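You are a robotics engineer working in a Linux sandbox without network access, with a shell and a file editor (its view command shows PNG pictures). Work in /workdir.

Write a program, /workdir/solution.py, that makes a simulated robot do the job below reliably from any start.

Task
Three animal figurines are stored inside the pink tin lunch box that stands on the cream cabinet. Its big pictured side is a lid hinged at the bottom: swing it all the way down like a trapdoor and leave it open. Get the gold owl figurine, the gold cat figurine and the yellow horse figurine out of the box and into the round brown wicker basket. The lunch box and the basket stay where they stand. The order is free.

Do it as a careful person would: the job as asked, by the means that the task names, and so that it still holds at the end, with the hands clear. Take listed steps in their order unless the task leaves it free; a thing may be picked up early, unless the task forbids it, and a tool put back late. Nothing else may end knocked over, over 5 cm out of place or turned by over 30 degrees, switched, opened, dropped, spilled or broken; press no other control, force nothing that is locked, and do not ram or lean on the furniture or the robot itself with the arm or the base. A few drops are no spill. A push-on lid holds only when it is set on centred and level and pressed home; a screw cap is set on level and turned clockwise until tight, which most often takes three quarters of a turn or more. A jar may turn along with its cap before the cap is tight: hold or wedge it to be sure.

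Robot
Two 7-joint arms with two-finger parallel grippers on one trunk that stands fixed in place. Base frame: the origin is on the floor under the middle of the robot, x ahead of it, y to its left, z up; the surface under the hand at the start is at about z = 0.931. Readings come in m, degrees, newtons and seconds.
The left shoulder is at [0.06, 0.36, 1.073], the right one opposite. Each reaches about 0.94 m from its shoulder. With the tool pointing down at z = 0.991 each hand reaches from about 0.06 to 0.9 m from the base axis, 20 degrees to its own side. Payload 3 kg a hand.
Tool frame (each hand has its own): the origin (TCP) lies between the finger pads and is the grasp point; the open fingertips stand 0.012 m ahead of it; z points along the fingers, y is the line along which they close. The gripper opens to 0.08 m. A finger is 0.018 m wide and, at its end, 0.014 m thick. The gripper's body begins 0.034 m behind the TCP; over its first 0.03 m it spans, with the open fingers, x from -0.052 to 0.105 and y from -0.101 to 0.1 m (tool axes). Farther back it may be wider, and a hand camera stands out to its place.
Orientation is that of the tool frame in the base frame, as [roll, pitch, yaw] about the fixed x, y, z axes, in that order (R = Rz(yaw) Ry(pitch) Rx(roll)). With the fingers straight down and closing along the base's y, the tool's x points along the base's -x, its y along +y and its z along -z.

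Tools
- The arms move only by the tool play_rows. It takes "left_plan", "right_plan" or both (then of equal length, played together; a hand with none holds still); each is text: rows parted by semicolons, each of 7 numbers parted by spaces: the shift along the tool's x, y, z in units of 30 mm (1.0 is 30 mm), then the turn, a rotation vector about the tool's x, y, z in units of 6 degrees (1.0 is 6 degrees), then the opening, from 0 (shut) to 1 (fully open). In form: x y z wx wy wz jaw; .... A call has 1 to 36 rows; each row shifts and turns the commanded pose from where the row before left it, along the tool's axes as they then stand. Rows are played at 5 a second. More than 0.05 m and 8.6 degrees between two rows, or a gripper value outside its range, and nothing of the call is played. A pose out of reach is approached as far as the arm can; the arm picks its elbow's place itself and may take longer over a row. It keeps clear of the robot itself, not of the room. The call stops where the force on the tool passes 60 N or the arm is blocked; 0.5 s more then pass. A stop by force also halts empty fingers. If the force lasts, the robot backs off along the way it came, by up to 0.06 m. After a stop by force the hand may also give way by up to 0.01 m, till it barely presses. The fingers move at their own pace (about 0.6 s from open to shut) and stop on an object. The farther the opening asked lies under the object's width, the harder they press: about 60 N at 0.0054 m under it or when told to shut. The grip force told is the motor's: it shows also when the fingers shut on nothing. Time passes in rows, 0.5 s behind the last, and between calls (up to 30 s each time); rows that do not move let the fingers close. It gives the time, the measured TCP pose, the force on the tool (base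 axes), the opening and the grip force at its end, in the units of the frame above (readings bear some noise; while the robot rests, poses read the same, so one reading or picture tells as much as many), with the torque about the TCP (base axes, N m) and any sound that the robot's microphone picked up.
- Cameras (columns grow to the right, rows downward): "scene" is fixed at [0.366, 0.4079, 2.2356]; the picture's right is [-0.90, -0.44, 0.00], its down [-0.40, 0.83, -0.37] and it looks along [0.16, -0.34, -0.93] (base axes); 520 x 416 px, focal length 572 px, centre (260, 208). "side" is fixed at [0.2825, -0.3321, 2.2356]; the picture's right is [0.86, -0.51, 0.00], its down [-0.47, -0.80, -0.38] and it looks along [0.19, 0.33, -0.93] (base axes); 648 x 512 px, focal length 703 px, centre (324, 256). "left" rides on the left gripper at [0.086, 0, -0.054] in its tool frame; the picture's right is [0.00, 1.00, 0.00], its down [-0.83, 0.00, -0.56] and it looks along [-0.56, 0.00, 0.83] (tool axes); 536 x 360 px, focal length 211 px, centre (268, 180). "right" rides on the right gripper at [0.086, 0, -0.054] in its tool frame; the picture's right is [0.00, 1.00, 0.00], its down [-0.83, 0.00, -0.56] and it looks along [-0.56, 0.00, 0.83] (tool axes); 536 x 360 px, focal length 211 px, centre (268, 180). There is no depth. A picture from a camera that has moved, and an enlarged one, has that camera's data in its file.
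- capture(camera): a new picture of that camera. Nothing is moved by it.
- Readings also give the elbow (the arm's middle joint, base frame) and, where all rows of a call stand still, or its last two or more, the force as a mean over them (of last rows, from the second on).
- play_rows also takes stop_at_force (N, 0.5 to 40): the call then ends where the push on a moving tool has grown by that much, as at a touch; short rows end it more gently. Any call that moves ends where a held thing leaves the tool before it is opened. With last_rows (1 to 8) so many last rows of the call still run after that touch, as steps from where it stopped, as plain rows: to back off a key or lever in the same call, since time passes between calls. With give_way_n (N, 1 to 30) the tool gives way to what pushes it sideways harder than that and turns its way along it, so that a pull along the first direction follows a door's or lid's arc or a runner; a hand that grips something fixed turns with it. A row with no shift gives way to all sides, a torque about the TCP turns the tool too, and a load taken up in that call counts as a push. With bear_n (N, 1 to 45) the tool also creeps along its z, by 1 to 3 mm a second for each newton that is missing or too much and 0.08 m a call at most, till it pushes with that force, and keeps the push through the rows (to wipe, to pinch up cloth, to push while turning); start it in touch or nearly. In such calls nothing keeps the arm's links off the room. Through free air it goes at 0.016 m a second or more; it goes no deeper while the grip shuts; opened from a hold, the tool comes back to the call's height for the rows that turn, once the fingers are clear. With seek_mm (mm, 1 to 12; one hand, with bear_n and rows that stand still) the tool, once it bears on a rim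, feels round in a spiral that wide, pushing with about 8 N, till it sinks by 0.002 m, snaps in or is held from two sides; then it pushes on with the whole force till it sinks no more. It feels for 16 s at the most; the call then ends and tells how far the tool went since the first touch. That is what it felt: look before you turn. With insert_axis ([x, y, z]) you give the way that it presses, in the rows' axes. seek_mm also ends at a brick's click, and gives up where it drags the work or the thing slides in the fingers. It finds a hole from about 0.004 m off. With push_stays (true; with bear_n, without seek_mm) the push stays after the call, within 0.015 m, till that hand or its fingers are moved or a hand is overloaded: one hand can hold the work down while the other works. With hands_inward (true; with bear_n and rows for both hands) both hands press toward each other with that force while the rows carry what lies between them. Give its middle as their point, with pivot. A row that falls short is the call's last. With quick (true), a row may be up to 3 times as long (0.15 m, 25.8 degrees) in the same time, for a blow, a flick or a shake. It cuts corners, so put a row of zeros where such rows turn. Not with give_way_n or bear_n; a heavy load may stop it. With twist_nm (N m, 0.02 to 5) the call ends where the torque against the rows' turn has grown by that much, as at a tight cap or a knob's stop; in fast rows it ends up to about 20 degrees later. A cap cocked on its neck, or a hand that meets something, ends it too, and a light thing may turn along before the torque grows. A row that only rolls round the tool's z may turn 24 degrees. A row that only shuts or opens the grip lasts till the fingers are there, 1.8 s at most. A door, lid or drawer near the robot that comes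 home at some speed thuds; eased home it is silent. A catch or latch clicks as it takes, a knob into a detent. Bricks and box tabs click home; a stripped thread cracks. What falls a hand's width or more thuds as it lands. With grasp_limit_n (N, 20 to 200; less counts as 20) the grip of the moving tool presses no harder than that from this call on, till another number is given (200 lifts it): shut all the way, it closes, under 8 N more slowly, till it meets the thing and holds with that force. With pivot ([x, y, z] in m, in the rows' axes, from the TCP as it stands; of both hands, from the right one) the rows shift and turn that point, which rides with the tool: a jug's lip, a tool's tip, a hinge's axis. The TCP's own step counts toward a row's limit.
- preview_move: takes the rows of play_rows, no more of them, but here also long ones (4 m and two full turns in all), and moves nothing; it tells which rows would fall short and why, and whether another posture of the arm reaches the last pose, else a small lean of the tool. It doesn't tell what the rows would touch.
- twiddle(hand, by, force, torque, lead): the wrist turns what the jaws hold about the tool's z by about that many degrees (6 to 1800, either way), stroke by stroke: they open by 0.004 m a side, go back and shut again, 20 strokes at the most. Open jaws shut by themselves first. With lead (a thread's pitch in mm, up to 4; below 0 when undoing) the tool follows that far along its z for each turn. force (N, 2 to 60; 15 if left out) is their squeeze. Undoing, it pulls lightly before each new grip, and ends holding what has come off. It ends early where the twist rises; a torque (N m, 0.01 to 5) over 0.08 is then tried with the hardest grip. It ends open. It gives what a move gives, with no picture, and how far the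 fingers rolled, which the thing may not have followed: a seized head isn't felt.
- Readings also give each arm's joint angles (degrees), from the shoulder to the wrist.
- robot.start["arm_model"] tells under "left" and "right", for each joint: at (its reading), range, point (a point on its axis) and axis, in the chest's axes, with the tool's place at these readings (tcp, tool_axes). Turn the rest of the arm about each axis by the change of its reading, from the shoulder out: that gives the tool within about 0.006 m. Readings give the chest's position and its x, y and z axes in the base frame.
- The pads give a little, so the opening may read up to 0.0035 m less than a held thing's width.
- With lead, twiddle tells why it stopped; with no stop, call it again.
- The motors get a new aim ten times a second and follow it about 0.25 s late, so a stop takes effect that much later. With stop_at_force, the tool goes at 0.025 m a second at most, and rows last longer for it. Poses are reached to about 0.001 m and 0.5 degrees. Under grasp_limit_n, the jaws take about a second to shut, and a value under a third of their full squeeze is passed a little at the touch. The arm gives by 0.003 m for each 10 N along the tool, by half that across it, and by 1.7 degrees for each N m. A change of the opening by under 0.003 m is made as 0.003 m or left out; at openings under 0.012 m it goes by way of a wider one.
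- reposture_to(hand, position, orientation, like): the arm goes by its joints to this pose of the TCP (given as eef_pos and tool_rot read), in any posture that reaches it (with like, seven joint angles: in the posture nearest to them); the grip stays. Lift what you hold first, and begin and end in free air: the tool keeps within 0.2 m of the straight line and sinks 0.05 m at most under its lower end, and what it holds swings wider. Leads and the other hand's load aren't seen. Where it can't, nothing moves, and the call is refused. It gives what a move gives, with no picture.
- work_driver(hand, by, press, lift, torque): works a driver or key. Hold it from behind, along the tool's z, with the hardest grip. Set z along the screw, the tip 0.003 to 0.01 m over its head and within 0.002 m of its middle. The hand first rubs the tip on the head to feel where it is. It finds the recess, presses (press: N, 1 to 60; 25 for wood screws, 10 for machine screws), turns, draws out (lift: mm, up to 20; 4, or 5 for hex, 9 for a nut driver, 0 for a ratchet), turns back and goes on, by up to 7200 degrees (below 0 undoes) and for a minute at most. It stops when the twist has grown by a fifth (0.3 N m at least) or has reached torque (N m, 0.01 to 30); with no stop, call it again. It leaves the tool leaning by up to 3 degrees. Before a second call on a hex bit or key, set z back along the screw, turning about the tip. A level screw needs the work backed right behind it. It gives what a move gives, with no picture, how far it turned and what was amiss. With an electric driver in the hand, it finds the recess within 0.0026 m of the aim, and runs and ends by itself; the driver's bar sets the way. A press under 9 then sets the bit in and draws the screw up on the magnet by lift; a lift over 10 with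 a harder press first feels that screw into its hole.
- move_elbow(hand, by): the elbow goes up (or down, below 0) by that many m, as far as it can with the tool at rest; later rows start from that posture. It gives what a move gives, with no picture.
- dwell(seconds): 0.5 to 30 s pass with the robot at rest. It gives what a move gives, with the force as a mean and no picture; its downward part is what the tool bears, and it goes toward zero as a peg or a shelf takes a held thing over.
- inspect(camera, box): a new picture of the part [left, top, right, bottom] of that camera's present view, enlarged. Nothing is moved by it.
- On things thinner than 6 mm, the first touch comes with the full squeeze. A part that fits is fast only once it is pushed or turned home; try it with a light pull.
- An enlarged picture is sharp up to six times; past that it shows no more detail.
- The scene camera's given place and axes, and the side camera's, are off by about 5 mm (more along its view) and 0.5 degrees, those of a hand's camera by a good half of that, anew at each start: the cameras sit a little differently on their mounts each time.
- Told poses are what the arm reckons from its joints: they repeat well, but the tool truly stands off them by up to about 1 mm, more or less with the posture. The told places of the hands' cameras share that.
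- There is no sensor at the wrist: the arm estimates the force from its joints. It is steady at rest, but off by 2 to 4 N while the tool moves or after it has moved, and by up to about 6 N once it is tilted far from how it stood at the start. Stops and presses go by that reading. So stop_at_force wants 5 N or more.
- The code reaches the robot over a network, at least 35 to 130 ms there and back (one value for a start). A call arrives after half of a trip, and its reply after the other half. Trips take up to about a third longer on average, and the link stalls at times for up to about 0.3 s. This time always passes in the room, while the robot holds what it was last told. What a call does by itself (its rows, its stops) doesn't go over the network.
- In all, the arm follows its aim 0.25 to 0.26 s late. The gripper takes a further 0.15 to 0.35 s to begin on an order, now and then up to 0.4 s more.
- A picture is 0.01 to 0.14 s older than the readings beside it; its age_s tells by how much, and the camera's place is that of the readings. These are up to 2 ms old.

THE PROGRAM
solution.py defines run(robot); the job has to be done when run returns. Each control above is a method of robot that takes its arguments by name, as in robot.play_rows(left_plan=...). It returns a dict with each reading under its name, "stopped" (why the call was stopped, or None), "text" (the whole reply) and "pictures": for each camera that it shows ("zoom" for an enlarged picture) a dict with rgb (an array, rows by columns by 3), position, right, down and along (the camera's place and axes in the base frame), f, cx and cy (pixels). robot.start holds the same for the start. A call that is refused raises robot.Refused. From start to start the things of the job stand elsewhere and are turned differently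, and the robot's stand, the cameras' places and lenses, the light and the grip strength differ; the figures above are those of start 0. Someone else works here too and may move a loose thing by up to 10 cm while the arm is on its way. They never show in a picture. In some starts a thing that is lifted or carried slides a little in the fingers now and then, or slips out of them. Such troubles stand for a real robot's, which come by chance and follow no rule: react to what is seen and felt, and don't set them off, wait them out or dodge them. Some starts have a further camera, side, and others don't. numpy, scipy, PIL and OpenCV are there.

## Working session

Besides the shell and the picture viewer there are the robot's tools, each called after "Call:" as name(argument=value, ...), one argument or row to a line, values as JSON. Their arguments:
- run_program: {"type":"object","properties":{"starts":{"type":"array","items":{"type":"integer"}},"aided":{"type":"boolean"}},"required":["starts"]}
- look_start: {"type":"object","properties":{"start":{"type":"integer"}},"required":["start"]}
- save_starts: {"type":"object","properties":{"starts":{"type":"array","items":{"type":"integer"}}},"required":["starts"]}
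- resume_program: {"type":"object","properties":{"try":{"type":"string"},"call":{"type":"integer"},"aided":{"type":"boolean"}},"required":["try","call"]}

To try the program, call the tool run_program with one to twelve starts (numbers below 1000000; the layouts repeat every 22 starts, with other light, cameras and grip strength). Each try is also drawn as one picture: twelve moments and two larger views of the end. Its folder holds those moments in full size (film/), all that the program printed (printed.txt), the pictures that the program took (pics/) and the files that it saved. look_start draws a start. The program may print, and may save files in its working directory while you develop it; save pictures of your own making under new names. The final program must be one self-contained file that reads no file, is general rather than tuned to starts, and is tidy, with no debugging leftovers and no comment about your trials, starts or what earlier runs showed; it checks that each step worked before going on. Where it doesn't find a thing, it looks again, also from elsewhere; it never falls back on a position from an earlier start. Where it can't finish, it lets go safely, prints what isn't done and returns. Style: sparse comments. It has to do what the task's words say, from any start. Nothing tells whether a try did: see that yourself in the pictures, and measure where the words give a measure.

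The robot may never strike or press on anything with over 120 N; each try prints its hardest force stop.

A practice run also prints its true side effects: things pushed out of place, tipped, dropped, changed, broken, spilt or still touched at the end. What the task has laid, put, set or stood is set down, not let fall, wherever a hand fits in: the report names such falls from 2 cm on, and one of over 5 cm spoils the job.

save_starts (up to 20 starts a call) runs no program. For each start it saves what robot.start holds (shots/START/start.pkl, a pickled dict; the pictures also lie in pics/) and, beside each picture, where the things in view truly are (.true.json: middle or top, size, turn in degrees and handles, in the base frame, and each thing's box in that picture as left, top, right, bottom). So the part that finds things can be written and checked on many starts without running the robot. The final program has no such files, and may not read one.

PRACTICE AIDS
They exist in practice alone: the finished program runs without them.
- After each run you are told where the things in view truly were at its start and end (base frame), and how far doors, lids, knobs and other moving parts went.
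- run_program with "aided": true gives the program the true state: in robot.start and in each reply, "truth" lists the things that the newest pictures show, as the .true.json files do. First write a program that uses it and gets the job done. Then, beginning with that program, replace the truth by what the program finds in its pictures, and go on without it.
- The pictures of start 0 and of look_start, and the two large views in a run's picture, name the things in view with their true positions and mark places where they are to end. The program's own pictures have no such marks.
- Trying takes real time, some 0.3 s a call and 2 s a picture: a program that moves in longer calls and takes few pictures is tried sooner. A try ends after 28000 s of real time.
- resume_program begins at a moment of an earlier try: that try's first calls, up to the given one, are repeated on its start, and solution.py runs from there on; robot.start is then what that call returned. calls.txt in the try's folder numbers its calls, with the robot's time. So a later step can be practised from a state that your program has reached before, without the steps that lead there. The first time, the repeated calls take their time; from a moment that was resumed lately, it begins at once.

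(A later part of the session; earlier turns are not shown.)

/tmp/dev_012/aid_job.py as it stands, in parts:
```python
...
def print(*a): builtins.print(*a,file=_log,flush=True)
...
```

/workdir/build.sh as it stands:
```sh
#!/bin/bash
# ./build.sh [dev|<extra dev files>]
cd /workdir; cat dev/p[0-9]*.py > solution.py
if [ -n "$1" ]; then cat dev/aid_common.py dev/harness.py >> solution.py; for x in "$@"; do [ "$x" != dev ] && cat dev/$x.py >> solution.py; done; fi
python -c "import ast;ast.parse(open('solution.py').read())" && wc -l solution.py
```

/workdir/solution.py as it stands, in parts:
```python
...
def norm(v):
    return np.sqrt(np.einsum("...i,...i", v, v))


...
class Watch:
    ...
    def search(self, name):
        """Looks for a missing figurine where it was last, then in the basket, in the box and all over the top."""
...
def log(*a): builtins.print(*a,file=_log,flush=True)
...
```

Call:
run_program(
  starts=[160,169,170,178,179,181,182,186],
)

```text
start 160: the program ran to its end; ended at 469 s after 314 calls; force stops 0; side effects: none; picture: runs/042_start160/film.png
truly, at the start (base frame, m): lunch box lid middle [0.592, 0.112, 1.015], turned to 7.0 degrees (shut 0.0, open 90.0); owl figurine middle [0.631, 0.175, 0.97], turned -94.0 degrees; wicker basket middle [0.491, -0.219, 0.975], turned 17.0 degrees; horse figurine middle [0.635, 0.109, 0.966], turned -94.0 degrees; cat figurine middle [0.623, 0.045, 0.973], turned -94.0 degrees; paperback book middle [0.591, 0.466, 1.057], turned -4.0 degrees; lunch box middle [0.648, 0.109, 1.028], turned -94.0 degrees; paperback book middle [0.597, 0.489, 1.057], turned -4.0 degrees; paperback book middle [0.597, 0.512, 1.057], turned -4.0 degrees; paperback book middle [0.593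, 0.535, 1.057], turned -4.0 degrees; paperback book middle [0.598, 0.56, 1.057], turned -4.0 degrees; paperback book middle [0.597, 0.583, 1.057], turned -4.0 degrees; paperback book middle [0.601, 0.608, 1.057], turned -4.0 degrees
truly, at the end (base frame, m): lunch box lid middle [0.517, 0.117, 0.932], turned to 88.2 degrees (shut 0.0, open 90.0); owl figurine middle [0.484, -0.184, 0.972], turned -130.0 degrees; wicker basket middle [0.493, -0.218, 0.975], turned 16.0 degrees; horse figurine middle [0.516, -0.216, 0.968], turned -98.0 degrees; cat figurine middle [0.48, -0.251, 0.975], turned -47.0 degrees; paperback book middle [0.591, 0.466, 1.057], turned -4.0 degrees; paperback book middle [0.597, 0.489, 1.057], turned -4.0 degrees; paperback book middle [0.597, 0.512, 1.057], turned -4.0 degrees; paperback book middle [0.593, 0.535, 1.057], turned -4.0 degrees; paperback book middle [0.598, 0.56, 1.057], turned -4.0 degrees; paperback book middle [0.597, 0.583, 1.057], turned -4.0 degrees; paperback book middle [0.601, 0.608, 1.057], turned -4.0 degrees; paperback book middle [0.605, 0.631, 1.057], turned -4.0 degrees
truly, parts that move: lunch box lid turns from 0 (shut) to 90 (open) degrees: 7 at the start, 7 to 88.2 on the way, 88.2 at the end
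events: ['#146 carry cat: stopped in row 6 (right hand): the held thing left the tool; the comma', '#226 carry owl: the owl slid in the fingers'] cpu 114

start 169: the program ran to its end; ended at 473 s after 296 calls; force stops 0; side effects: none; picture: runs/042_start169/film.png
truly, at the start (base frame, m): lunch box lid middle [0.617, 0.129, 1.016], turned to 7.0 degrees (shut 0.0, open 90.0); owl figurine middle [0.651, 0.194, 0.97], turned -90.0 degrees; wicker basket middle [0.547, -0.125, 0.975], turned 159.0 degrees; horse figurine middle [0.66, 0.129, 0.966], turned -90.0 degrees; cat figurine middle [0.652, 0.064, 0.973], turned -90.0 degrees; compact disc case middle [0.605, 0.559, 1.285], turned -87.0 degrees; compact disc case middle [0.605, 0.559, 1.275], turned -91.0 degrees; paperback book middle [0.584, 0.482, 1.053], turned 0.0 degrees; paperback book middle [0.588, 0.505, 1.053], turned 0.0 degrees; paperback book middle [0.587, 0.528, 1.053], turned 0.0 degrees; paperback book middle [0.581, 0.552, 1.053], turned 0.0 degrees; paperback book middle [0.584, 0.577, 1.053], turned 0.0 degrees; lunch box middle [0.673, 0.129, 1.029], turned -90.0 degrees; paperback book middle [0.582, 0.6, 1.053], turned 0.0 degrees; paperback book middle [0.585, 0.625, 1.053], turned 0.0 degrees
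truly, at the end (base frame, m): lunch box lid middle [0.542, 0.129, 0.932], turned to 88.2 degrees (shut 0.0, open 90.0); owl figurine middle [0.51, -0.137, 0.972], turned -94.0 degrees; wicker basket middle [0.548, -0.126, 0.975], turned 159.0 degrees; horse figurine middle [0.556, -0.098, 0.968], turned -82.0 degrees; cat figurine middle [0.56, -0.156, 0.975], turned -88.0 degrees; compact disc case middle [0.605, 0.559, 1.275], turned -91.0 degrees; compact disc case middle [0.605, 0.559, 1.285], turned -87.0 degrees; paperback book middle [0.584, 0.482, 1.053], turned 0.0 degrees; paperback book middle [0.588, 0.505, 1.053], turned 0.0 degrees; paperback book middle [0.587, 0.528, 1.053], turned 0.0 degrees; paperback book middle [0.581, 0.552, 1.053], turned 0.0 degrees; paperback book middle [0.584, 0.577, 1.053], turned 0.0 degrees; paperback book middle [0.582, 0.6, 1.053], turned 0.0 degrees; paperback book middle [0.585, 0.625, 1.053], turned 0.0 degrees; paperback book middle [0.586, 0.648, 1.053], turned 0.0 degrees
truly, parts that move: lunch box lid turns from 0 (shut) to 90 (open) degrees: 7 at the start, 7 to 88.2 on the way, 88.2 at the end
events: ['#88 carry horse: the horse slid in the fingers', "#118 line_up horse: the horse isn't where it was"] cpu 115

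start 170: the program ran to its end; ended at 331 s after 219 calls; force stops 0; side effects: none; picture: runs/042_start170/film.png
truly, at the start (base frame, m): lunch box lid middle [0.652, 0.126, 1.015], turned to 7.0 degrees (shut 0.0, open 90.0); owl figurine middle [0.687, 0.191, 0.971], turned -90.0 degrees; wicker basket middle [0.653, -0.166, 0.974], turned 17.0 degrees; horse figurine middle [0.694, 0.125, 0.967], turned -90.0 degrees; cat figurine middle [0.687, 0.061, 0.974], turned -90.0 degrees; paperback book middle [0.564, 0.479, 1.055], turned 0.0 degrees; paperback book middle [0.569, 0.502, 1.055], turned 0.0 degrees; lunch box middle [0.707, 0.125, 1.028], turned -90.0 degrees; paperback book middle [0.567, 0.526, 1.055], turned 0.0 degrees; paperback book middle [0.562, 0.549, 1.055], turned 0.0 degrees; paperback book middle [0.565, 0.574, 1.055], turned 0.0 degrees; paperback book middle [0.563, 0.597, 1.055], turned 0.0 degrees
truly, at the end (base frame, m): lunch box lid middle [0.578, 0.126, 0.933], turned to 88.2 degrees (shut 0.0, open 90.0); owl figurine middle [0.646, -0.13, 0.972], turned -70.0 degrees; wicker basket middle [0.653, -0.166, 0.974], turned 17.0 degrees; horse figurine middle [0.678, -0.166, 0.969], turned -89.0 degrees; cat figurine middle [0.645, -0.2, 0.976], turned -130.0 degrees; paperback book middle [0.564, 0.479, 1.055], turned 0.0 degrees; paperback book middle [0.569, 0.502, 1.055], turned 0.0 degrees; paperback book middle [0.567, 0.526, 1.055], turned 0.0 degrees; paperback book middle [0.562, 0.549, 1.055], turned 0.0 degrees; paperback book middle [0.565, 0.574, 1.055], turned 0.0 degrees; paperback book middle [0.563, 0.597, 1.055], turned 0.0 degrees; paperback book middle [0.566, 0.622, 1.055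], turned 0.0 degrees; paperback book middle [0.568, 0.645, 1.055], turned 0.0 degrees
truly, parts that move: lunch box lid turns from 0 (shut) to 90 (open) degrees: 7 at the start, 7 to 88.2 on the way, 88.2 at the end
events: ['refused'] cpu 63

start 178: the program ran to its end; ended at 422 s after 261 calls; force stops 0; side effects: none; picture: runs/042_start178/film.png
truly, at the start (base frame, m): lunch box lid middle [0.581, 0.17, 1.016], turned to 7.0 degrees (shut 0.0, open 90.0); owl figurine middle [0.612, 0.237, 0.97], turned -86.0 degrees; wicker basket middle [0.551, -0.086, 0.975], turned -165.0 degrees; horse figurine middle [0.625, 0.173, 0.966], turned -86.0 degrees; cat figurine middle [0.622, 0.107, 0.973], turned -86.0 degrees; compact disc case middle [0.543, 0.598, 1.275], turned -87.0 degrees; paperback book middle [0.527, 0.52, 1.058], turned 4.0 degrees; paperback book middle [0.53, 0.543, 1.058], turned 4.0 degrees; lunch box middle [0.638, 0.174, 1.029], turned -86.0 degrees; paperback book middle [0.527, 0.566, 1.058], turned 4.0 degrees; paperback book middle [0.52, 0.589, 1.058], turned 4.0 degrees
truly, at the end (base frame, m): lunch box lid middle [0.506, 0.165, 0.932], turned to 88.2 degrees (shut 0.0, open 90.0); owl figurine middle [0.533, -0.077, 0.951], turned -125.0 degrees; wicker basket middle [0.549, -0.085, 0.975], turned -165.0 degrees; horse figurine middle [0.561, -0.124, 0.968], turned -70.0 degrees; cat figurine middle [0.582, -0.066, 0.975], turned -84.0 degrees; paperback book middle [0.527, 0.52, 1.058], turned 4.0 degrees; compact disc case middle [0.543, 0.598, 1.275], turned -87.0 degrees; paperback book middle [0.53, 0.543, 1.058], turned 4.0 degrees; paperback book middle [0.527, 0.566, 1.058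], turned 4.0 degrees; paperback book middle [0.52, 0.589, 1.058], turned 4.0 degrees; paperback book middle [0.521, 0.614, 1.058], turned 4.0 degrees; paperback book middle [0.518, 0.637, 1.058], turned 4.0 degrees; paperback book middle [0.518, 0.662, 1.058], turned 4.0 degrees; paperback book middle [0.519, 0.686, 1.058], turned 4.0 degrees
truly, parts that move: lunch box lid turns from 0 (shut) to 90 (open) degrees: 7 at the start, 7 to 88.2 on the way, 88.2 at the end
events: ['#196 carry owl: stopped in row 6 (right hand): the held thing left the tool; the comma'] cpu 105

start 179: the program ran to its end; ended at 371 s after 244 calls; force stops 0; side effects: none; picture: runs/042_start179/film.png
truly, at the start (base frame, m): lunch box lid middle [0.623, 0.225, 1.031], turned to 7.1 degrees (shut 0.0, open 90.0); owl figurine middle [0.658, 0.29, 0.982], turned -90.0 degrees; wicker basket middle [0.823, -0.026, 0.986], turned -151.0 degrees; horse figurine middle [0.659, 0.225, 0.978], turned -90.0 degrees; cat figurine middle [0.659, 0.16, 0.985], turned -90.0 degrees; paperback book middle [0.542, 0.577, 1.071], turned 0.0 degrees; lunch box middle [0.68, 0.225, 1.045], turned -90.0 degrees; paperback book middle [0.546, 0.6, 1.071], turned 0.0 degrees; paperback book middle [0.545, 0.624, 1.071], turned 0.0 degrees; paperback book middle [0.539, 0.647, 1.071], turned 0.0 degrees; paperback book middle [0.542, 0.672, 1.071], turned 0.0 degrees; paperback book middle [0.54, 0.695, 1.071], turned 0.0 degrees
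truly, at the end (base frame, m): lunch box lid middle [0.547, 0.224, 0.946], turned to 88.2 degrees (shut 0.0, open 90.0); owl figurine middle [0.823, 0.001, 0.984], turned -69.0 degrees; wicker basket middle [0.821, -0.03, 0.986], turned -151.0 degrees; horse figurine middle [0.783, -0.028, 0.98], turned -90.0 degrees; cat figurine middle [0.828, -0.059, 0.987], turned -109.0 degrees; paperback book middle [0.542, 0.577, 1.071], turned 0.0 degrees; paperback book middle [0.546, 0.6, 1.071], turned 0.0 degrees; paperback book middle [0.545, 0.624, 1.071], turned 0.0 degrees; paperback book middle [0.539, 0.647, 1.071], turned 0.0 degrees; paperback book middle [0.542, 0.672, 1.071], turned 0.0 degrees; paperback book middle [0.54, 0.695, 1.071], turned 0.0 degrees; paperback book middle [0.542, 0.72, 1.071], turned 0.0 degrees
truly, parts that move: lunch box lid turns from 0 (shut) to 90 (open) degrees: 7.1 at the start, 7.1 to 88.2 on the way, 88.2 at the end
events: [] cpu 67

start 181: the program ran to its end; ended at 369 s after 227 calls; force stops 0; side effects: none; picture: runs/042_start181/film.png
truly, at the start (base frame, m): lunch box lid middle [0.537, 0.092, 1.018], turned to 7.0 degrees (shut 0.0, open 90.0); owl figurine middle [0.575, 0.154, 0.975], turned -94.0 degrees; wicker basket middle [0.602, -0.223, 0.978], turned 134.0 degrees; horse figurine middle [0.578, 0.089, 0.971], turned -94.0 degrees; cat figurine middle [0.567, 0.024, 0.978], turned -94.0 degrees; compact disc case middle [0.553, 0.522, 1.281], turned -96.0 degrees; paperback book middle [0.525, 0.447, 1.063], turned -4.0 degrees; paperback book middle [0.532, 0.469, 1.063], turned -4.0 degrees; lunch box middle [0.591, 0.088, 1.03], turned -94.0 degrees; paperback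 book middle [0.532, 0.493, 1.063], turned -4.0 degrees; paperback book middle [0.528, 0.516, 1.063], turned -4.0 degrees; paperback book middle [0.533, 0.541, 1.063], turned -4.0 degrees
truly, at the end (base frame, m): lunch box lid middle [0.466, 0.099, 0.937], turned to 88.2 degrees (shut 0.0, open 90.0); owl figurine middle [0.568, -0.241, 0.98], turned -120.0 degrees; wicker basket middle [0.603, -0.226, 0.978], turned 134.0 degrees; horse figurine middle [0.612, -0.197, 0.973], turned -92.0 degrees; cat figurine middle [0.617, -0.251, 0.98], turned -93.0 degrees; compact disc case middle [0.553, 0.522, 1.281], turned -96.0 degrees; paperback book middle [0.525, 0.447, 1.063], turned -4.0 degrees; paperback book middle [0.532, 0.469, 1.063], turned -4.0 degrees; paperback book middle [0.532, 0.493, 1.063], turned -4.0 degrees; paperback book middle [0.528, 0.516, 1.063], turned -4.0 degrees; paperback book middle [0.533, 0.541, 1.063], turned -4.0 degrees; paperback book middle [0.533, 0.564, 1.063], turned -4.0 degrees; paperback book middle [0.538, 0.589, 1.063], turned -4.0 degrees; paperback book middle [0.541, 0.612, 1.063], turned -4.0 degrees
truly, parts that move: lunch box lid turns from 0 (shut) to 90 (open) degrees: 7 at the start, 7 to 88.2 on the way, 88.2 at the end
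events: [] cpu 71

start 182: the program ran to its end; ended at 376 s after 271 calls; force stops 0; side effects: none; picture: runs/042_start182/film.png
truly, at the start (base frame, m): lunch box lid middle [0.592, 0.112, 1.015], turned to 7.0 degrees (shut 0.0, open 90.0); owl figurine middle [0.631, 0.175, 0.97], turned -94.0 degrees; wicker basket middle [0.491, -0.219, 0.975], turned 17.0 degrees; horse figurine middle [0.635, 0.109, 0.966], turned -94.0 degrees; cat figurine middle [0.623, 0.045, 0.973], turned -94.0 degrees; paperback book middle [0.591, 0.466, 1.057], turned -4.0 degrees; lunch box middle [0.648, 0.109, 1.028], turned -94.0 degrees; paperback book middle [0.597, 0.489, 1.057], turned -4.0 degrees; paperback book middle [0.597, 0.512, 1.057], turned -4.0 degrees; paperback book middle [0.593, 0.535, 1.057], turned -4.0 degrees; paperback book middle [0.598, 0.56, 1.057], turned -4.0 degrees; paperback book middle [0.597, 0.583, 1.057], turned -4.0 degrees; paperback book middle [0.601, 0.608, 1.057], turned -4.0 degrees
truly, at the end (base frame, m): lunch box lid middle [0.518, 0.117, 0.932], turned to 88.2 degrees (shut 0.0, open 90.0); owl figurine middle [0.485, -0.184, 0.972], turned -74.0 degrees; wicker basket middle [0.488, -0.217, 0.975], turned 19.0 degrees; horse figurine middle [0.512, -0.218, 0.968], turned -91.0 degrees; cat figurine middle [0.479, -0.252, 0.975], turned -50.0 degrees; paperback book middle [0.591, 0.466, 1.057], turned -4.0 degrees; paperback book middle [0.597, 0.489, 1.057], turned -4.0 degrees; paperback book middle [0.597, 0.512, 1.057], turned -4.0 degrees; paperback book middle [0.593, 0.535, 1.057], turned -4.0 degrees; paperback book middle [0.598, 0.56, 1.057], turned -4.0 degrees; paperback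 book middle [0.597, 0.583, 1.057], turned -4.0 degrees; paperback book middle [0.601, 0.608, 1.057], turned -4.0 degrees; paperback book middle [0.605, 0.631, 1.057], turned -4.0 degrees
truly, parts that move: lunch box lid turns from 0 (shut) to 90 (open) degrees: 7 at the start, 7 to 88.2 on the way, 88.2 at the end
events: ["#83 line_up horse: the horse isn't where it was"] cpu 84

start 186: the program ran to its end; ended at 342 s after 241 calls; force stops 0; side effects: none; picture: runs/042_start186/film.png
truly, at the start (base frame, m): lunch box lid middle [0.575, 0.214, 1.02], turned to 7.0 degrees (shut 0.0, open 90.0); owl figurine middle [0.605, 0.28, 0.977], turned -88.0 degrees; wicker basket middle [0.846, -0.091, 0.983], turned -147.0 degrees; horse figurine middle [0.615, 0.216, 0.974], turned -88.0 degrees; cat figurine middle [0.612, 0.151, 0.981], turned -88.0 degrees; compact disc case middle [0.541, 0.643, 1.314], turned -91.0 degrees; compact disc case middle [0.541, 0.643, 1.304], turned -89.0 degrees; compact disc case middle [0.541, 0.643, 1.284], turned -89.0 degrees; paperback book middle [0.522, 0.565, 1.064], turned 2.0 degrees; paperback book middle [0.526, 0.589, 1.064], turned 2.0 degrees; paperback book middle [0.524, 0.612, 1.064], turned 2.0 degrees; lunch box middle [0.628, 0.216, 1.032], turned -88.0 degrees; paperback book middle [0.517, 0.635, 1.064], turned 2.0 degrees; paperback book middle [0.519, 0.66, 1.064], turned 2.0 degrees
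truly, at the end (base frame, m): lunch box lid middle [0.505, 0.21, 0.94], turned to 88.2 degrees (shut 0.0, open 90.0); owl figurine middle [0.859, -0.064, 0.98], turned -62.0 degrees; wicker basket middle [0.844, -0.093, 0.983], turned -146.0 degrees; horse figurine middle [0.806, -0.092, 0.976], turned -87.0 degrees; cat figurine middle [0.85, -0.125, 0.983], turned -108.0 degrees; paperback book middle [0.522, 0.565, 1.064], turned 2.0 degrees; paperback book middle [0.526, 0.589, 1.064], turned 2.0 degrees; compact disc case middle [0.541, 0.643, 1.284], turned -89.0 degrees; compact disc case middle [0.541, 0.643, 1.294], turned -85.0 degrees; compact disc case middle [0.541, 0.643, 1.304], turned -89.0 degrees; paperback book middle [0.524, 0.612, 1.064], turned 2.0 degrees; compact disc case middle [0.541, 0.643, 1.314], turned -91.0 degrees; paperback book middle [0.517, 0.635, 1.064], turned 2.0 degrees; paperback book middle [0.519, 0.66, 1.064], turned 2.0 degrees; paperback book middle [0.516, 0.683, 1.064], turned 2.0 degrees; paperback book middle [0.518, 0.708, 1.064], turned 2.0 degrees
truly, parts that move: lunch box lid turns from 0 (shut) to 90 (open) degrees: 7 at the start, 7 to 88.2 on the way, 88.2 at the end
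events: [] cpu 68
```

```bash
cd /workdir && python - <<'EOF'
import glob,re,numpy as np
for f in sorted(glob.glob('runs/042_*/log.txt')):
    L=open(f).read().split('\n'); out=[]; basket=False
    for i,l in enumerate(L):
        if l.startswith('plan_transfer'): basket='BASKET' in l; fall=re.search(r'fall (\S+)',l)
        if re.match(r'grip \w+ \d',l) and basket:
            F=[np.array(eval(re.search(r'F (\[.*?\])',x).group(1))) for x in L[i+1:i+6] if ' F [' in x]
            out.append('%.1fN/f%s'%(max(np.linalg.norm(x) for x in F),fall.group(1)[-2:]))
    print(f[5:17],out)
EOF
./build.sh && cp solution.py bak/solution_043.py && awk 'length>120' solution.py | wc -l; grep -c "HARNESS\|truth" solution.py; sed -n '/^def led_inland/,/^def best_carry/p' solution.py | head -16
```

```text
042_start160 ['1.3N/f00', '3.4N/f00', '2.7N/f00', '2.7N/f06']
042_start169 ['2.1N/f03', '3.2N/f00', '3.6N/f00', '4.8N/f00']
042_start170 ['2.8N/f00', '3.0N/f00', '2.1N/f00']
042_start178 ['2.0N/f00', '3.2N/f00', '2.2N/f00', '3.2N/f00']
042_start179 ['2.3N/f00', '2.5N/f00', '2.7N/f09']
042_start181 ['3.0N/f00', '3.4N/f00', '2.4N/f00']
042_start182 ['3.0N/f00', '5.4N/f00', '4.2N/f03']
042_start186 ['2.5N/f06', '2.3N/f06', '2.6N/f12']
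2141 solution.py
0
0
def led_inland(room, figure, transfer):
    """Near the cabinet's edge, where a figurine could fall to the floor, the way first leads to open ground."""
    shifts = lattice(pose(np.zeros(3), room.top[:3, :3]), *[np.arange(-8, 9) * 0.015] * 2).reshape(-1, 3)
    places = figure.middle + shifts
    detours = norm(shifts) + norm(places - room.basket.foot) - norm(figure.middle - room.basket.foot)
    costs = (15 * cramped(room.inland(places), 0.14) + 4 * cramped(norm(places - room.box.point(0, 0, 0.04)), 0.2)
             + 12 * detours + 0.6 * shifts.any(1))
    others, low = room.without(figure.name), shifted(transfer.grasp, 0.02 * UP)
    hand = np.vstack([PALM, in_hand(figure, transfer.grasp)])
    for cost, shift in sorted(zip(costs, shifts), key=SCORE):
        if not shift.any():
            return replace(transfer, cost=transfer.cost + cost)
        if others.clearance(shifted(low, np.linspace(shift / 4, shift, 4)), hand, floors=False).min() > 0.02:
            return replace(transfer, way=[low, shifted(low, shift)], cost=transfer.cost + cost)
```

Call:
run_program(
  starts=[200,201,202,203,204,205,206,207,208,209,210],
)

```text
start 200: the program ran to its end; ended at 351 s after 239 calls; force stops 0; side effects: none; picture: runs/043_start200/film.png
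truly, at the start (base frame, m): lunch box lid middle [0.581, 0.17, 1.016], turned to 7.0 degrees (shut 0.0, open 90.0); owl figurine middle [0.612, 0.237, 0.97], turned -86.0 degrees; wicker basket middle [0.551, -0.086, 0.975], turned -165.0 degrees; horse figurine middle [0.625, 0.173, 0.966], turned -86.0 degrees; cat figurine middle [0.622, 0.107, 0.973], turned -86.0 degrees; paperback book middle [0.527, 0.52, 1.058], turned 4.0 degrees; paperback book middle [0.53, 0.543, 1.058], turned 4.0 degrees; paperback book middle [0.527, 0.566, 1.058], turned 4.0 degrees; paperback book middle [0.52, 0.589, 1.058], turned 4.0 degrees; lunch box middle [0.638, 0.174, 1.029], turned -86.0 degrees; paperback book middle [0.521, 0.614, 1.058], turned 4.0 degrees; paperback book middle [0.518, 0.637, 1.058], turned 4.0 degrees; paperback book middle [0.518, 0.662, 1.058], turned 4.0 degrees
truly, at the end (base frame, m): lunch box lid middle [0.506, 0.164, 0.932], turned to 88.2 degrees (shut 0.0, open 90.0); owl figurine middle [0.515, -0.071, 0.972], turned -88.0 degrees; wicker basket middle [0.546, -0.085, 0.975], turned -169.0 degrees; horse figurine middle [0.555, -0.115, 0.968], turned -91.0 degrees; cat figurine middle [0.572, -0.066, 0.975], turned -89.0 degrees; paperback book middle [0.527, 0.52, 1.058], turned 4.0 degrees; paperback book middle [0.53, 0.543, 1.058], turned 4.0 degrees; paperback book middle [0.527, 0.566, 1.058], turned 4.0 degrees; paperback book middle [0.52, 0.589, 1.058], turned 4.0 degrees; paperback book middle [0.521, 0.614, 1.058], turned 4.0 degrees; paperback book middle [0.518, 0.637, 1.058], turned 4.0 degrees; paperback book middle [0.518, 0.662, 1.058], turned 4.0 degrees; paperback book middle [0.519, 0.686, 1.058], turned 4.0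 degrees
truly, parts that move: lunch box lid turns from 0 (shut) to 90 (open) degrees: 7 at the start, 7 to 88.2 on the way, 88.2 at the end

start 201: the program ran to its end; ended at 1516 s after 877 calls; force stops 0; side effects: figure broken; picture: runs/043_start201/film.png
truly, at the start (base frame, m): lunch box lid middle [0.623, 0.225, 1.031], turned to 7.1 degrees (shut 0.0, open 90.0); owl figurine middle [0.658, 0.29, 0.982], turned -90.0 degrees; wicker basket middle [0.823, -0.026, 0.986], turned -151.0 degrees; horse figurine middle [0.659, 0.225, 0.978], turned -90.0 degrees; cat figurine middle [0.659, 0.16, 0.985], turned -90.0 degrees; compact disc case middle [0.563, 0.654, 1.299], turned -87.0 degrees; compact disc case middle [0.563, 0.654, 1.289], turned -91.0 degrees; paperback book middle [0.542, 0.577, 1.071], turned 0.0 degrees; paperback book middle [0.546, 0.6, 1.071], turned 0.0 degrees; paperback book middle [0.545, 0.624, 1.071], turned 0.0 degrees; paperback book middle [0.539, 0.647, 1.071], turned 0.0 degrees; lunch box middle [0.68, 0.225, 1.045], turned -90.0 degrees; paperback book middle [0.542, 0.672, 1.071], turned 0.0 degrees
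truly, at the end (base frame, m): lunch box lid middle [0.547, 0.224, 0.946], turned to 88.2 degrees (shut 0.0, open 90.0); owl figurine middle [0.827, -0.058, 0.984], turned -144.0 degrees; wicker basket middle [0.823, -0.028, 0.986], turned -151.0 degrees; horse figurine middle [37.477, 7.668, -60.0], turned -84.0 degrees; cat figurine middle [0.791, -0.032, 0.987], turned -58.0 degrees; paperback book middle [0.542, 0.577, 1.071], turned 0.0 degrees; paperback book middle [0.546, 0.6, 1.071], turned 0.0 degrees; paperback book middle [0.545, 0.624, 1.071], turned 0.0 degrees; compact disc case middle [0.563, 0.654, 1.289], turned -91.0 degrees; compact disc case middle [0.563, 0.654, 1.299], turned -87.0 degrees; paperback book middle [0.539, 0.647, 1.071], turned 0.0 degrees; paperback book middle [0.542, 0.672, 1.071], turned 0.0 degrees; paperback book middle [0.54, 0.695, 1.071], turned 0.0 degrees; paperback book middle [0.542, 0.72, 1.071], turned 0.0 degrees
truly, parts that move: lunch box lid turns from 0 (shut) to 90 (open) degrees: 7.1 at the start, 7.1 to 88.2 on the way, 88.2 at the end
Not done: the horse isn't in the basket (the horse wasn't found).

start 202: the program ran to its end; ended at 341 s after 219 calls; force stops 0; side effects: none; picture: runs/043_start202/film.png
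truly, at the start (base frame, m): lunch box lid middle [0.767, 0.038, 1.017], turned to 7.0 degrees (shut 0.0, open 90.0); owl figurine middle [0.808, 0.1, 0.971], turned -94.0 degrees; wicker basket middle [0.761, -0.239, 0.972], turned -166.0 degrees; horse figurine middle [0.811, 0.035, 0.967], turned -94.0 degrees; cat figurine middle [0.799, -0.029, 0.974], turned -94.0 degrees; lunch box middle [0.824, 0.034, 1.03], turned -94.0 degrees
truly, at the end (base frame, m): lunch box lid middle [0.691, 0.044, 0.932], turned to 88.2 degrees (shut 0.0, open 90.0); owl figurine middle [0.734, -0.214, 0.973], turned -116.0 degrees; wicker basket middle [0.756, -0.234, 0.972], turned -169.0 degrees; horse figurine middle [0.763, -0.264, 0.969], turned -97.0 degrees; cat figurine middle [0.78, -0.211, 0.976], turned -137.0 degrees
truly, parts that move: lunch box lid turns from 0 (shut) to 90 (open) degrees: 7 at the start, 7 to 88.2 on the way, 88.2 at the end

start 203: the program ran to its end; ended at 437 s after 301 calls; force stops 0; side effects: none; picture: runs/043_start203/film.png
truly, at the start (base frame, m): lunch box lid middle [0.537, 0.092, 1.018], turned to 7.0 degrees (shut 0.0, open 90.0); owl figurine middle [0.575, 0.154, 0.975], turned -94.0 degrees; wicker basket middle [0.602, -0.223, 0.978], turned 134.0 degrees; horse figurine middle [0.578, 0.089, 0.971], turned -94.0 degrees; cat figurine middle [0.567, 0.024, 0.978], turned -94.0 degrees; compact disc case middle [0.553, 0.522, 1.313], turned -97.0 degrees; compact disc case middle [0.553, 0.522, 1.302], turned -96.0 degrees; compact disc case middle [0.553, 0.522, 1.291], turned -92.0 degrees; compact disc case middle [0.553, 0.522, 1.281], turned -96.0 degrees; paperback book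 middle [0.525, 0.447, 1.063], turned -4.0 degrees; paperback book middle [0.532, 0.469, 1.063], turned -4.0 degrees; lunch box middle [0.591, 0.088, 1.03], turned -94.0 degrees; paperback book middle [0.532, 0.493, 1.063], turned -4.0 degrees; paperback book middle [0.528, 0.516, 1.063], turned -4.0 degrees; paperback book middle [0.533, 0.541, 1.063], turned -4.0 degrees; paperback book middle [0.533, 0.564, 1.063], turned -4.0 degrees
truly, at the end (base frame, m): lunch box lid middle [0.466, 0.098, 0.937], turned to 88.2 degrees (shut 0.0, open 90.0); owl figurine middle [0.615, -0.2, 0.977], turned -87.0 degrees; wicker basket middle [0.6, -0.226, 0.978], turned 133.0 degrees; horse figurine middle [0.559, -0.227, 0.973], turned -91.0 degrees; cat figurine middle [0.611, -0.252, 0.98], turned -85.0 degrees; compact disc case middle [0.553, 0.522, 1.281], turned -96.0 degrees; compact disc case middle [0.553, 0.522, 1.291], turned -92.0 degrees; paperback book middle [0.525, 0.447, 1.063], turned -4.0 degrees; compact disc case middle [0.553, 0.522, 1.302], turned -96.0 degrees; compact disc case middle [0.553, 0.522, 1.313], turned -97.0 degrees; paperback book middle [0.532, 0.469, 1.063], turned -4.0 degrees; paperback book middle [0.532, 0.493, 1.063], turned -4.0 degrees; paperback book middle [0.528, 0.516, 1.063], turned -4.0 degrees; paperback book middle [0.533, 0.541, 1.063], turned -4.0 degrees; paperback book middle [0.533, 0.564, 1.063], turned -4.0 degrees; paperback book middle [0.538, 0.589, 1.063], turned -4.0 degrees
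truly, parts that move: lunch box lid turns from 0 (shut) to 90 (open) degrees: 7 at the start, 7 to 88.2 on the way, 88.2 at the end

start 204: the program ran to its end; ended at 366 s after 262 calls; force stops 0; side effects: none; picture: runs/043_start204/film.png
truly, at the start (base frame, m): lunch box lid middle [0.592, 0.112, 1.015], turned to 7.0 degrees (shut 0.0, open 90.0); owl figurine middle [0.631, 0.175, 0.97], turned -94.0 degrees; wicker basket middle [0.491, -0.219, 0.975], turned 17.0 degrees; horse figurine middle [0.635, 0.109, 0.966], turned -94.0 degrees; cat figurine middle [0.623, 0.045, 0.973], turned -94.0 degrees; compact disc case middle [0.617, 0.541, 1.309], turned -97.0 degrees; compact disc case middle [0.617, 0.541, 1.298], turned -95.0 degrees; compact disc case middle [0.617, 0.541, 1.287], turned -91.0 degrees; compact disc case middle [0.617, 0.541, 1.276], turned -95.0 degrees; paperback book middle [0.591, 0.466, 1.057], turned -4.0 degrees; paperback book middle [0.597, 0.489, 1.057], turned -4.0 degrees; paperback book middle [0.597, 0.512, 1.057], turned -4.0 degrees; paperback book middle [0.593, 0.535, 1.057], turned -4.0 degrees; lunch box middle [0.648, 0.109, 1.028], turned -94.0 degrees; paperback book middle [0.598, 0.56, 1.057], turned -4.0 degrees
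truly, at the end (base frame, m): lunch box lid middle [0.517, 0.117, 0.932], turned to 88.2 degrees (shut 0.0, open 90.0); owl figurine middle [0.487, -0.187, 0.972], turned -54.0 degrees; wicker basket middle [0.491, -0.22, 0.975], turned 18.0 degrees; horse figurine middle [0.514, -0.22, 0.968], turned -90.0 degrees; cat figurine middle [0.483, -0.254, 0.975], turned -54.0 degrees; paperback book middle [0.591, 0.466, 1.057], turned -4.0 degrees; compact disc case middle [0.617, 0.541, 1.276], turned -95.0 degrees; compact disc case middle [0.617, 0.541, 1.287], turned -91.0 degrees; compact disc case middle [0.617, 0.541, 1.298], turned -95.0 degrees; compact disc case middle [0.617, 0.541, 1.309], turned -97.0 degrees; paperback book middle [0.597, 0.489, 1.057], turned -4.0 degrees; paperback book middle [0.597, 0.512, 1.057], turned -4.0 degrees; paperback book middle [0.593, 0.535, 1.057], turned -4.0 degrees; paperback book middle [0.598, 0.56, 1.057], turned -4.0 degrees; paperback book middle [0.597, 0.583, 1.057], turned -4.0 degrees; paperback book middle [0.601, 0.608, 1.057], turned -4.0 degrees
truly, parts that move: lunch box lid turns from 0 (shut) to 90 (open) degrees: 7 at the start, 7 to 88.2 on the way, 88.2 at the end

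start 205: the program ran to its end; ended at 424 s after 275 calls; force stops 0; side effects: none; picture: runs/043_start205/film.png
truly, at the start (base frame, m): lunch box lid middle [0.835, 0.092, 1.012], turned to 7.0 degrees (shut 0.0, open 90.0); owl figurine middle [0.874, 0.154, 0.965], turned -94.0 degrees; wicker basket middle [0.81, -0.243, 0.97], turned 4.0 degrees; horse figurine middle [0.877, 0.089, 0.962], turned -94.0 degrees; cat figurine middle [0.864, 0.025, 0.968], turned -94.0 degrees; paperback book middle [0.621, 0.461, 1.052], turned -4.0 degrees; paperback book middle [0.627, 0.484, 1.052], turned -4.0 degrees; paperback book middle [0.627, 0.507, 1.052], turned -4.0 degrees; paperback book middle [0.623, 0.531, 1.052], turned -4.0 degrees; paperback book middle [0.628, 0.556, 1.052], turned -4.0 degrees
truly, at the end (base frame, m): lunch box lid middle [0.76, 0.097, 0.929], turned to 88.2 degrees (shut 0.0, open 90.0); owl figurine middle [0.779, -0.221, 0.967], turned -175.0 degrees; wicker basket middle [0.81, -0.243, 0.97], turned 4.0 degrees; horse figurine middle [0.839, -0.242, 0.963], turned -95.0 degrees; cat figurine middle [0.789, -0.275, 0.97], turned -152.0 degrees; paperback book middle [0.621, 0.461, 1.052], turned -4.0 degrees; paperback book middle [0.627, 0.484, 1.052], turned -4.0 degrees; paperback book middle [0.627, 0.507, 1.052], turned -4.0 degrees; paperback book middle [0.623, 0.531, 1.052], turned -4.0 degrees; paperback book middle [0.628, 0.556, 1.052], turned -4.0 degrees; paperback book middle [0.628, 0.579, 1.052], turned -4.0 degrees
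truly, parts that move: lunch box lid turns from 0 (shut) to 90 (open) degrees: 7 at the start, 7 to 88.2 on the way, 88.2 at the end

start 206: the program ran to its end; ended at 409 s after 273 calls; force stops 0; side effects: none; picture: runs/043_start206/film.png
truly, at the start (base frame, m): lunch box lid middle [0.706, 0.277, 1.018], turned to 7.0 degrees (shut 0.0, open 90.0); owl figurine middle [0.735, 0.344, 0.972], turned -86.0 degrees; wicker basket middle [0.849, -0.07, 0.975], turned -46.0 degrees; horse figurine middle [0.748, 0.28, 0.968], turned -86.0 degrees; cat figurine middle [0.745, 0.214, 0.975], turned -86.0 degrees; paperback book middle [0.492, 0.55, 1.057], turned 4.0 degrees; paperback book middle [0.495, 0.574, 1.057], turned 4.0 degrees; paperback book middle [0.492, 0.597, 1.057], turned 4.0 degrees; paperback book middle [0.485, 0.619, 1.057], turned 4.0 degrees; paperback book middle [0.486, 0.645, 1.057], turned 4.0 degrees; paperback book middle [0.483, 0.668, 1.057], turned 4.0 degrees; paperback book middle [0.483, 0.693, 1.057], turned 4.0 degrees; paperback book middle [0.483, 0.716, 1.057], turned 4.0 degrees
truly, at the end (base frame, m): lunch box lid middle [0.632, 0.272, 0.935], turned to 88.2 degrees (shut 0.0, open 90.0); owl figurine middle [0.852, -0.099, 0.973], turned -108.0 degrees; wicker basket middle [0.846, -0.069, 0.975], turned -47.0 degrees; horse figurine middle [0.807, -0.07, 0.97], turned -86.0 degrees; cat figurine middle [0.86, -0.037, 0.977], turned -86.0 degrees; paperback book middle [0.492, 0.55, 1.057], turned 4.0 degrees; paperback book middle [0.495, 0.574, 1.057], turned 4.0 degrees; paperback book middle [0.492, 0.597, 1.057], turned 4.0 degrees; paperback book middle [0.485, 0.619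, 1.057], turned 4.0 degrees; paperback book middle [0.486, 0.645, 1.057], turned 4.0 degrees; paperback book middle [0.483, 0.668, 1.057], turned 4.0 degrees; paperback book middle [0.483, 0.693, 1.057], turned 4.0 degrees; paperback book middle [0.483, 0.716, 1.057], turned 4.0 degrees
truly, parts that move: lunch box lid turns from 0 (shut) to 90 (open) degrees: 7 at the start, 7 to 89.5 on the way, 88.2 at the end

start 207: the program ran to its end; ended at 340 s after 223 calls; force stops 0; side effects: none; picture: runs/043_start207/film.png
truly, at the start (base frame, m): lunch box lid middle [0.713, 0.105, 1.017], turned to 7.0 degrees (shut 0.0, open 90.0); owl figurine middle [0.749, 0.169, 0.973], turned -92.0 degrees; wicker basket middle [0.691, -0.188, 0.978], turned 18.0 degrees; horse figurine middle [0.754, 0.104, 0.97], turned -92.0 degrees; cat figurine middle [0.746, 0.039, 0.977], turned -92.0 degrees; paperback book middle [0.571, 0.463, 1.062], turned -2.0 degrees; paperback book middle [0.576, 0.486, 1.062], turned -2.0 degrees; paperback book middle [0.576, 0.51, 1.062], turned -2.0 degrees; paperback book middle [0.571, 0.533, 1.062], turned -2.0 degrees; paperback book middle [0.575, 0.558, 1.062], turned -2.0 degrees; paperback book middle [0.574, 0.581, 1.062], turned -2.0 degrees
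truly, at the end (base frame, m): lunch box lid middle [0.64, 0.108, 0.935], turned to 88.2 degrees (shut 0.0, open 90.0); owl figurine middle [0.683, -0.15, 0.976], turned -92.0 degrees; wicker basket middle [0.691, -0.188, 0.978], turned 18.0 degrees; horse figurine middle [0.714, -0.188, 0.972], turned -91.0 degrees; cat figurine middle [0.682, -0.223, 0.979], turned -52.0 degrees; paperback book middle [0.571, 0.463, 1.062], turned -2.0 degrees; paperback book middle [0.576, 0.486, 1.062], turned -2.0 degrees; paperback book middle [0.576, 0.51, 1.062], turned -2.0 degrees; paperback book middle [0.571, 0.533, 1.062], turned -2.0 degrees; paperback book middle [0.575, 0.558, 1.062], turned -2.0 degrees; paperback book middle [0.574, 0.581, 1.062], turned -2.0 degrees; paperback book middle [0.577, 0.606, 1.062], turned -2.0 degrees; paperback book middle [0.58, 0.629, 1.062], turned -2.0 degrees
truly, parts that move: lunch box lid turns from 0 (shut) to 90 (open) degrees: 7 at the start, 7 to 88.2 on the way, 88.2 at the end

start 208: the program ran to its end; ended at 333 s after 242 calls; force stops 0; side effects: none; picture: runs/043_start208/film.png
truly, at the start (base frame, m): lunch box lid middle [0.575, 0.214, 1.02], turned to 7.0 degrees (shut 0.0, open 90.0); owl figurine middle [0.605, 0.28, 0.977], turned -88.0 degrees; wicker basket middle [0.846, -0.091, 0.983], turned -147.0 degrees; horse figurine middle [0.615, 0.216, 0.974], turned -88.0 degrees; cat figurine middle [0.612, 0.151, 0.981], turned -88.0 degrees; compact disc case middle [0.541, 0.643, 1.314], turned -91.0 degrees; compact disc case middle [0.541, 0.643, 1.304], turned -89.0 degrees; compact disc case middle [0.541, 0.643, 1.294], turned -85.0 degrees; compact disc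 case middle [0.541, 0.643, 1.284], turned -89.0 degrees; paperback book middle [0.522, 0.565, 1.064], turned 2.0 degrees; paperback book middle [0.526, 0.589, 1.064], turned 2.0 degrees; paperback book middle [0.524, 0.612, 1.064], turned 2.0 degrees; paperback book middle [0.517, 0.635, 1.064], turned 2.0 degrees; lunch box middle [0.628, 0.216, 1.032], turned -88.0 degrees
truly, at the end (base frame, m): lunch box lid middle [0.504, 0.212, 0.94], turned to 88.2 degrees (shut 0.0, open 90.0); owl figurine middle [0.856, -0.065, 0.98], turned -67.0 degrees; wicker basket middle [0.844, -0.092, 0.983], turned -148.0 degrees; horse figurine middle [0.805, -0.092, 0.976], turned -87.0 degrees; cat figurine middle [0.848, -0.125, 0.983], turned -106.0 degrees; paperback book middle [0.522, 0.565, 1.064], turned 2.0 degrees; paperback book middle [0.526, 0.589, 1.064], turned 2.0 degrees; compact disc case middle [0.541, 0.643, 1.284], turned -89.0 degrees; compact disc case middle [0.541, 0.643, 1.294], turned -85.0 degrees; compact disc case middle [0.541, 0.643, 1.304], turned -89.0 degrees; paperback book middle [0.524, 0.612, 1.064], turned 2.0 degrees; compact disc case middle [0.541, 0.643, 1.314], turned -91.0 degrees; paperback book middle [0.517, 0.635, 1.064], turned 2.0 degrees; paperback book middle [0.519, 0.66, 1.064], turned 2.0 degrees; paperback book middle [0.516, 0.683, 1.064], turned 2.0 degrees; paperback book middle [0.518, 0.708, 1.064], turned 2.0 degrees
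truly, parts that move: lunch box lid turns from 0 (shut) to 90 (open) degrees: 7 at the start, 7 to 88.2 on the way, 88.2 at the end

start 209: the program ran to its end; ended at 493 s after 321 calls; force stops 0; side effects: none; picture: runs/043_start209/film.png
truly, at the start (base frame, m): lunch box lid middle [0.839, 0.192, 1.015], turned to 7.0 degrees (shut 0.0, open 90.0); owl figurine middle [0.876, 0.256, 0.969], turned -92.0 degrees; wicker basket middle [0.775, -0.11, 0.972], turned -139.0 degrees; horse figurine middle [0.882, 0.19, 0.965], turned -92.0 degrees; cat figurine middle [0.872, 0.126, 0.972], turned -92.0 degrees; paperback book middle [0.591, 0.552, 1.056], turned -2.0 degrees; paperback book middle [0.597, 0.575, 1.056], turned -2.0 degrees; paperback book middle [0.596, 0.598, 1.056], turned -2.0 degrees; paperback book middle [0.591, 0.621, 1.056], turned -2.0 degrees
truly, at the end (base frame, m): lunch box lid middle [0.77, 0.195, 0.932], turned to 88.2 degrees (shut 0.0, open 90.0); owl figurine middle [0.739, -0.093, 0.971], turned -135.0 degrees; wicker basket middle [0.769, -0.109, 0.972], turned -143.0 degrees; horse figurine middle [0.783, -0.076, 0.967], turned -122.0 degrees; cat figurine middle [0.763, -0.137, 0.945], turned 102.0 degrees; paperback book middle [0.591, 0.552, 1.056], turned -2.0 degrees; paperback book middle [0.597, 0.575, 1.056], turned -2.0 degrees; paperback book middle [0.596, 0.598, 1.056], turned -2.0 degrees; paperback book middle [0.591, 0.621, 1.056], turned -2.0 degrees; paperback book middle [0.595, 0.646, 1.056], turned -2.0 degrees; paperback book middle [0.594, 0.669, 1.056], turned -2.0 degrees
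truly, parts that move: lunch box lid turns from 0 (shut) to 90 (open) degrees: 7 at the start, 7 to 88.2 on the way, 88.2 at the end

start 210: the program ran to its end; ended at 698 s after 415 calls; force stops 0; side effects: none; picture: runs/043_start210/film.png
truly, at the start (base frame, m): lunch box lid middle [0.762, 0.084, 1.022], turned to 7.0 degrees (shut 0.0, open 90.0); owl figurine middle [0.801, 0.147, 0.976], turned -93.0 degrees; wicker basket middle [0.855, -0.146, 0.982], turned -13.0 degrees; horse figurine middle [0.805, 0.081, 0.972], turned -93.0 degrees; cat figurine middle [0.793, 0.017, 0.979], turned -93.0 degrees; paperback book middle [0.594, 0.482, 1.063], turned -3.0 degrees; paperback book middle [0.601, 0.505, 1.063], turned -3.0 degrees
truly, at the end (base frame, m): lunch box lid middle [0.688, 0.088, 0.939], turned to 88.2 degrees (shut 0.0, open 90.0); owl figurine middle [0.858, -0.134, 0.978], turned 112.0 degrees; wicker basket middle [0.852, -0.148, 0.982], turned -13.0 degrees; horse figurine middle [0.814, -0.147, 0.974], turned -95.0 degrees; cat figurine middle [0.867, -0.178, 0.981], turned -59.0 degrees; paperback book middle [0.594, 0.482, 1.063], turned -3.0 degrees; paperback book middle [0.601, 0.505, 1.063], turned -3.0 degrees; paperback book middle [0.601, 0.528, 1.063], turned -3.0 degrees; paperback book middle [0.596, 0.551, 1.063], turned -3.0 degrees; paperback book middle [0.601, 0.576, 1.063], turned -3.0 degrees; paperback book middle [0.601, 0.599, 1.063], turned -3.0 degrees; paperback book middle [0.605, 0.624, 1.063], turned -3.0 degrees; paperback book middle [0.608, 0.647, 1.063], turned -3.0 degrees
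truly, parts that move: lunch box lid turns from 0 (shut) to 90 (open) degrees: 7 at the start, 7 to 88.2 on the way, 88.2 at the end
```

View /workdir/runs/043_start201/film.png

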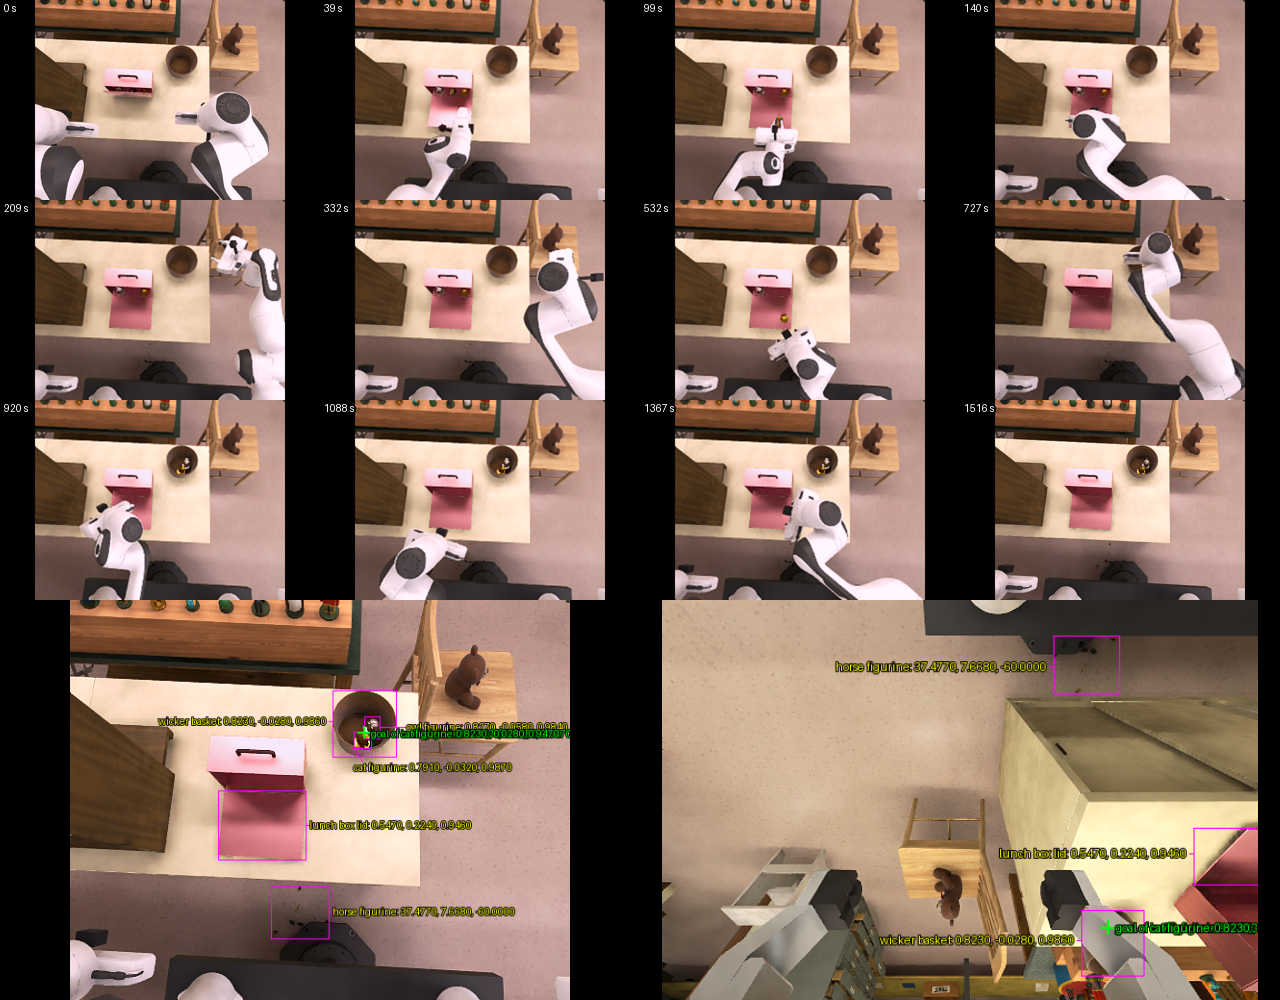

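```bash
cd /workdir/runs/043_start201 && awk '$2>85 && $2<215 {printf "%s %s %s;",$1,$2,substr($4,1,2)}' calls.txt; echo; grep -il "broke\|crack\|shatter" ../*/printed.txt ../*/log.txt | head
```

```text
53 85.8 pl;54 88.3 pl;55 89.9 pl;56 90.7 pl;57 91.7 pl;58 93.7 pl;59 96.0 pl;60 98.8 pl;61 100.4 pl;62 102.4 pl;63 104.4 pl;64 104.5 in;65 105.0 in;66 105.1 in;67 106.4 in;68 111.2 re;69 112.9 re;70 114.3 re;71 115.7 re;72 117.7 re;73 119.7 re;74 120.5 pl;75 121.7 dw;76 121.8 in;77 122.1 in;78 122.2 in;79 124.0 in;80 125.9 pl;81 127.1 pl;82 129.5 pl;83 131.1 pl;84 132.2 pl;85 132.9 pl;86 134.1 dw;87 135.7 pl;88 137.8 pl;89 139.6 pl;90 140.9 re;91 142.1 dw;92 142.3 in;93 142.4 in;94 144.0 re;95 145.7 re;96 147.2 re;97 148.4 dw;98 148.5 in;99 148.6 in;100 148.8 in;101 149.0 in;102 162.9 re;103 164.2 re;104 165.4 dw;105 165.6 in;106 165.7 in;107 167.3 re;108 168.8 re;109 170.2 re;110 171.6 re;111 172.8 dw;112 172.9 in;113 173.0 in;114 173.2 in;115 173.3 in;116 184.5 re;117 186.2 re;118 187.6 re;119 188.8 dw;120 188.9 in;121 189.1 in;122 190.6 re;123 192.2 re;124 193.4 re;125 194.6 dw;126 194.7 in;127 194.8 in;128 195.0 in;129 195.1 in;130 209.3 re;131 210.5 dw;132 210.7 in;133 210.8 in;134 212.6 re;135 214.3 re;
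```

```bash
cd /workdir && cat > solution.py <<'EOF'
def run(robot):
    r=robot.start
    print(r.get('stopped'), r['right_eef_pos'], r['right_tool_rot'], r['right_gripper_width'], [l for l in r['text'].split('\n') if 'ound' in l or 'heard' in l])
    for i in range(8):
        r=robot.capture(camera='right' if i%2==0 else 'scene')
        print(r.get('clock'),[(t['centre'],t['tilt']) for t in r['truth'] if 'horse' in t['name']])
EOF
for s in 160:146 178:196; do grep -B3 -m1 "#${s#*:} " runs/042_start${s%:*}/log.txt | cut -c1-62; grep -A40 "#${s#*:} " runs/042_start${s%:*}/log.txt | grep -m1 find_figure; done
```

```text
(no output)
```

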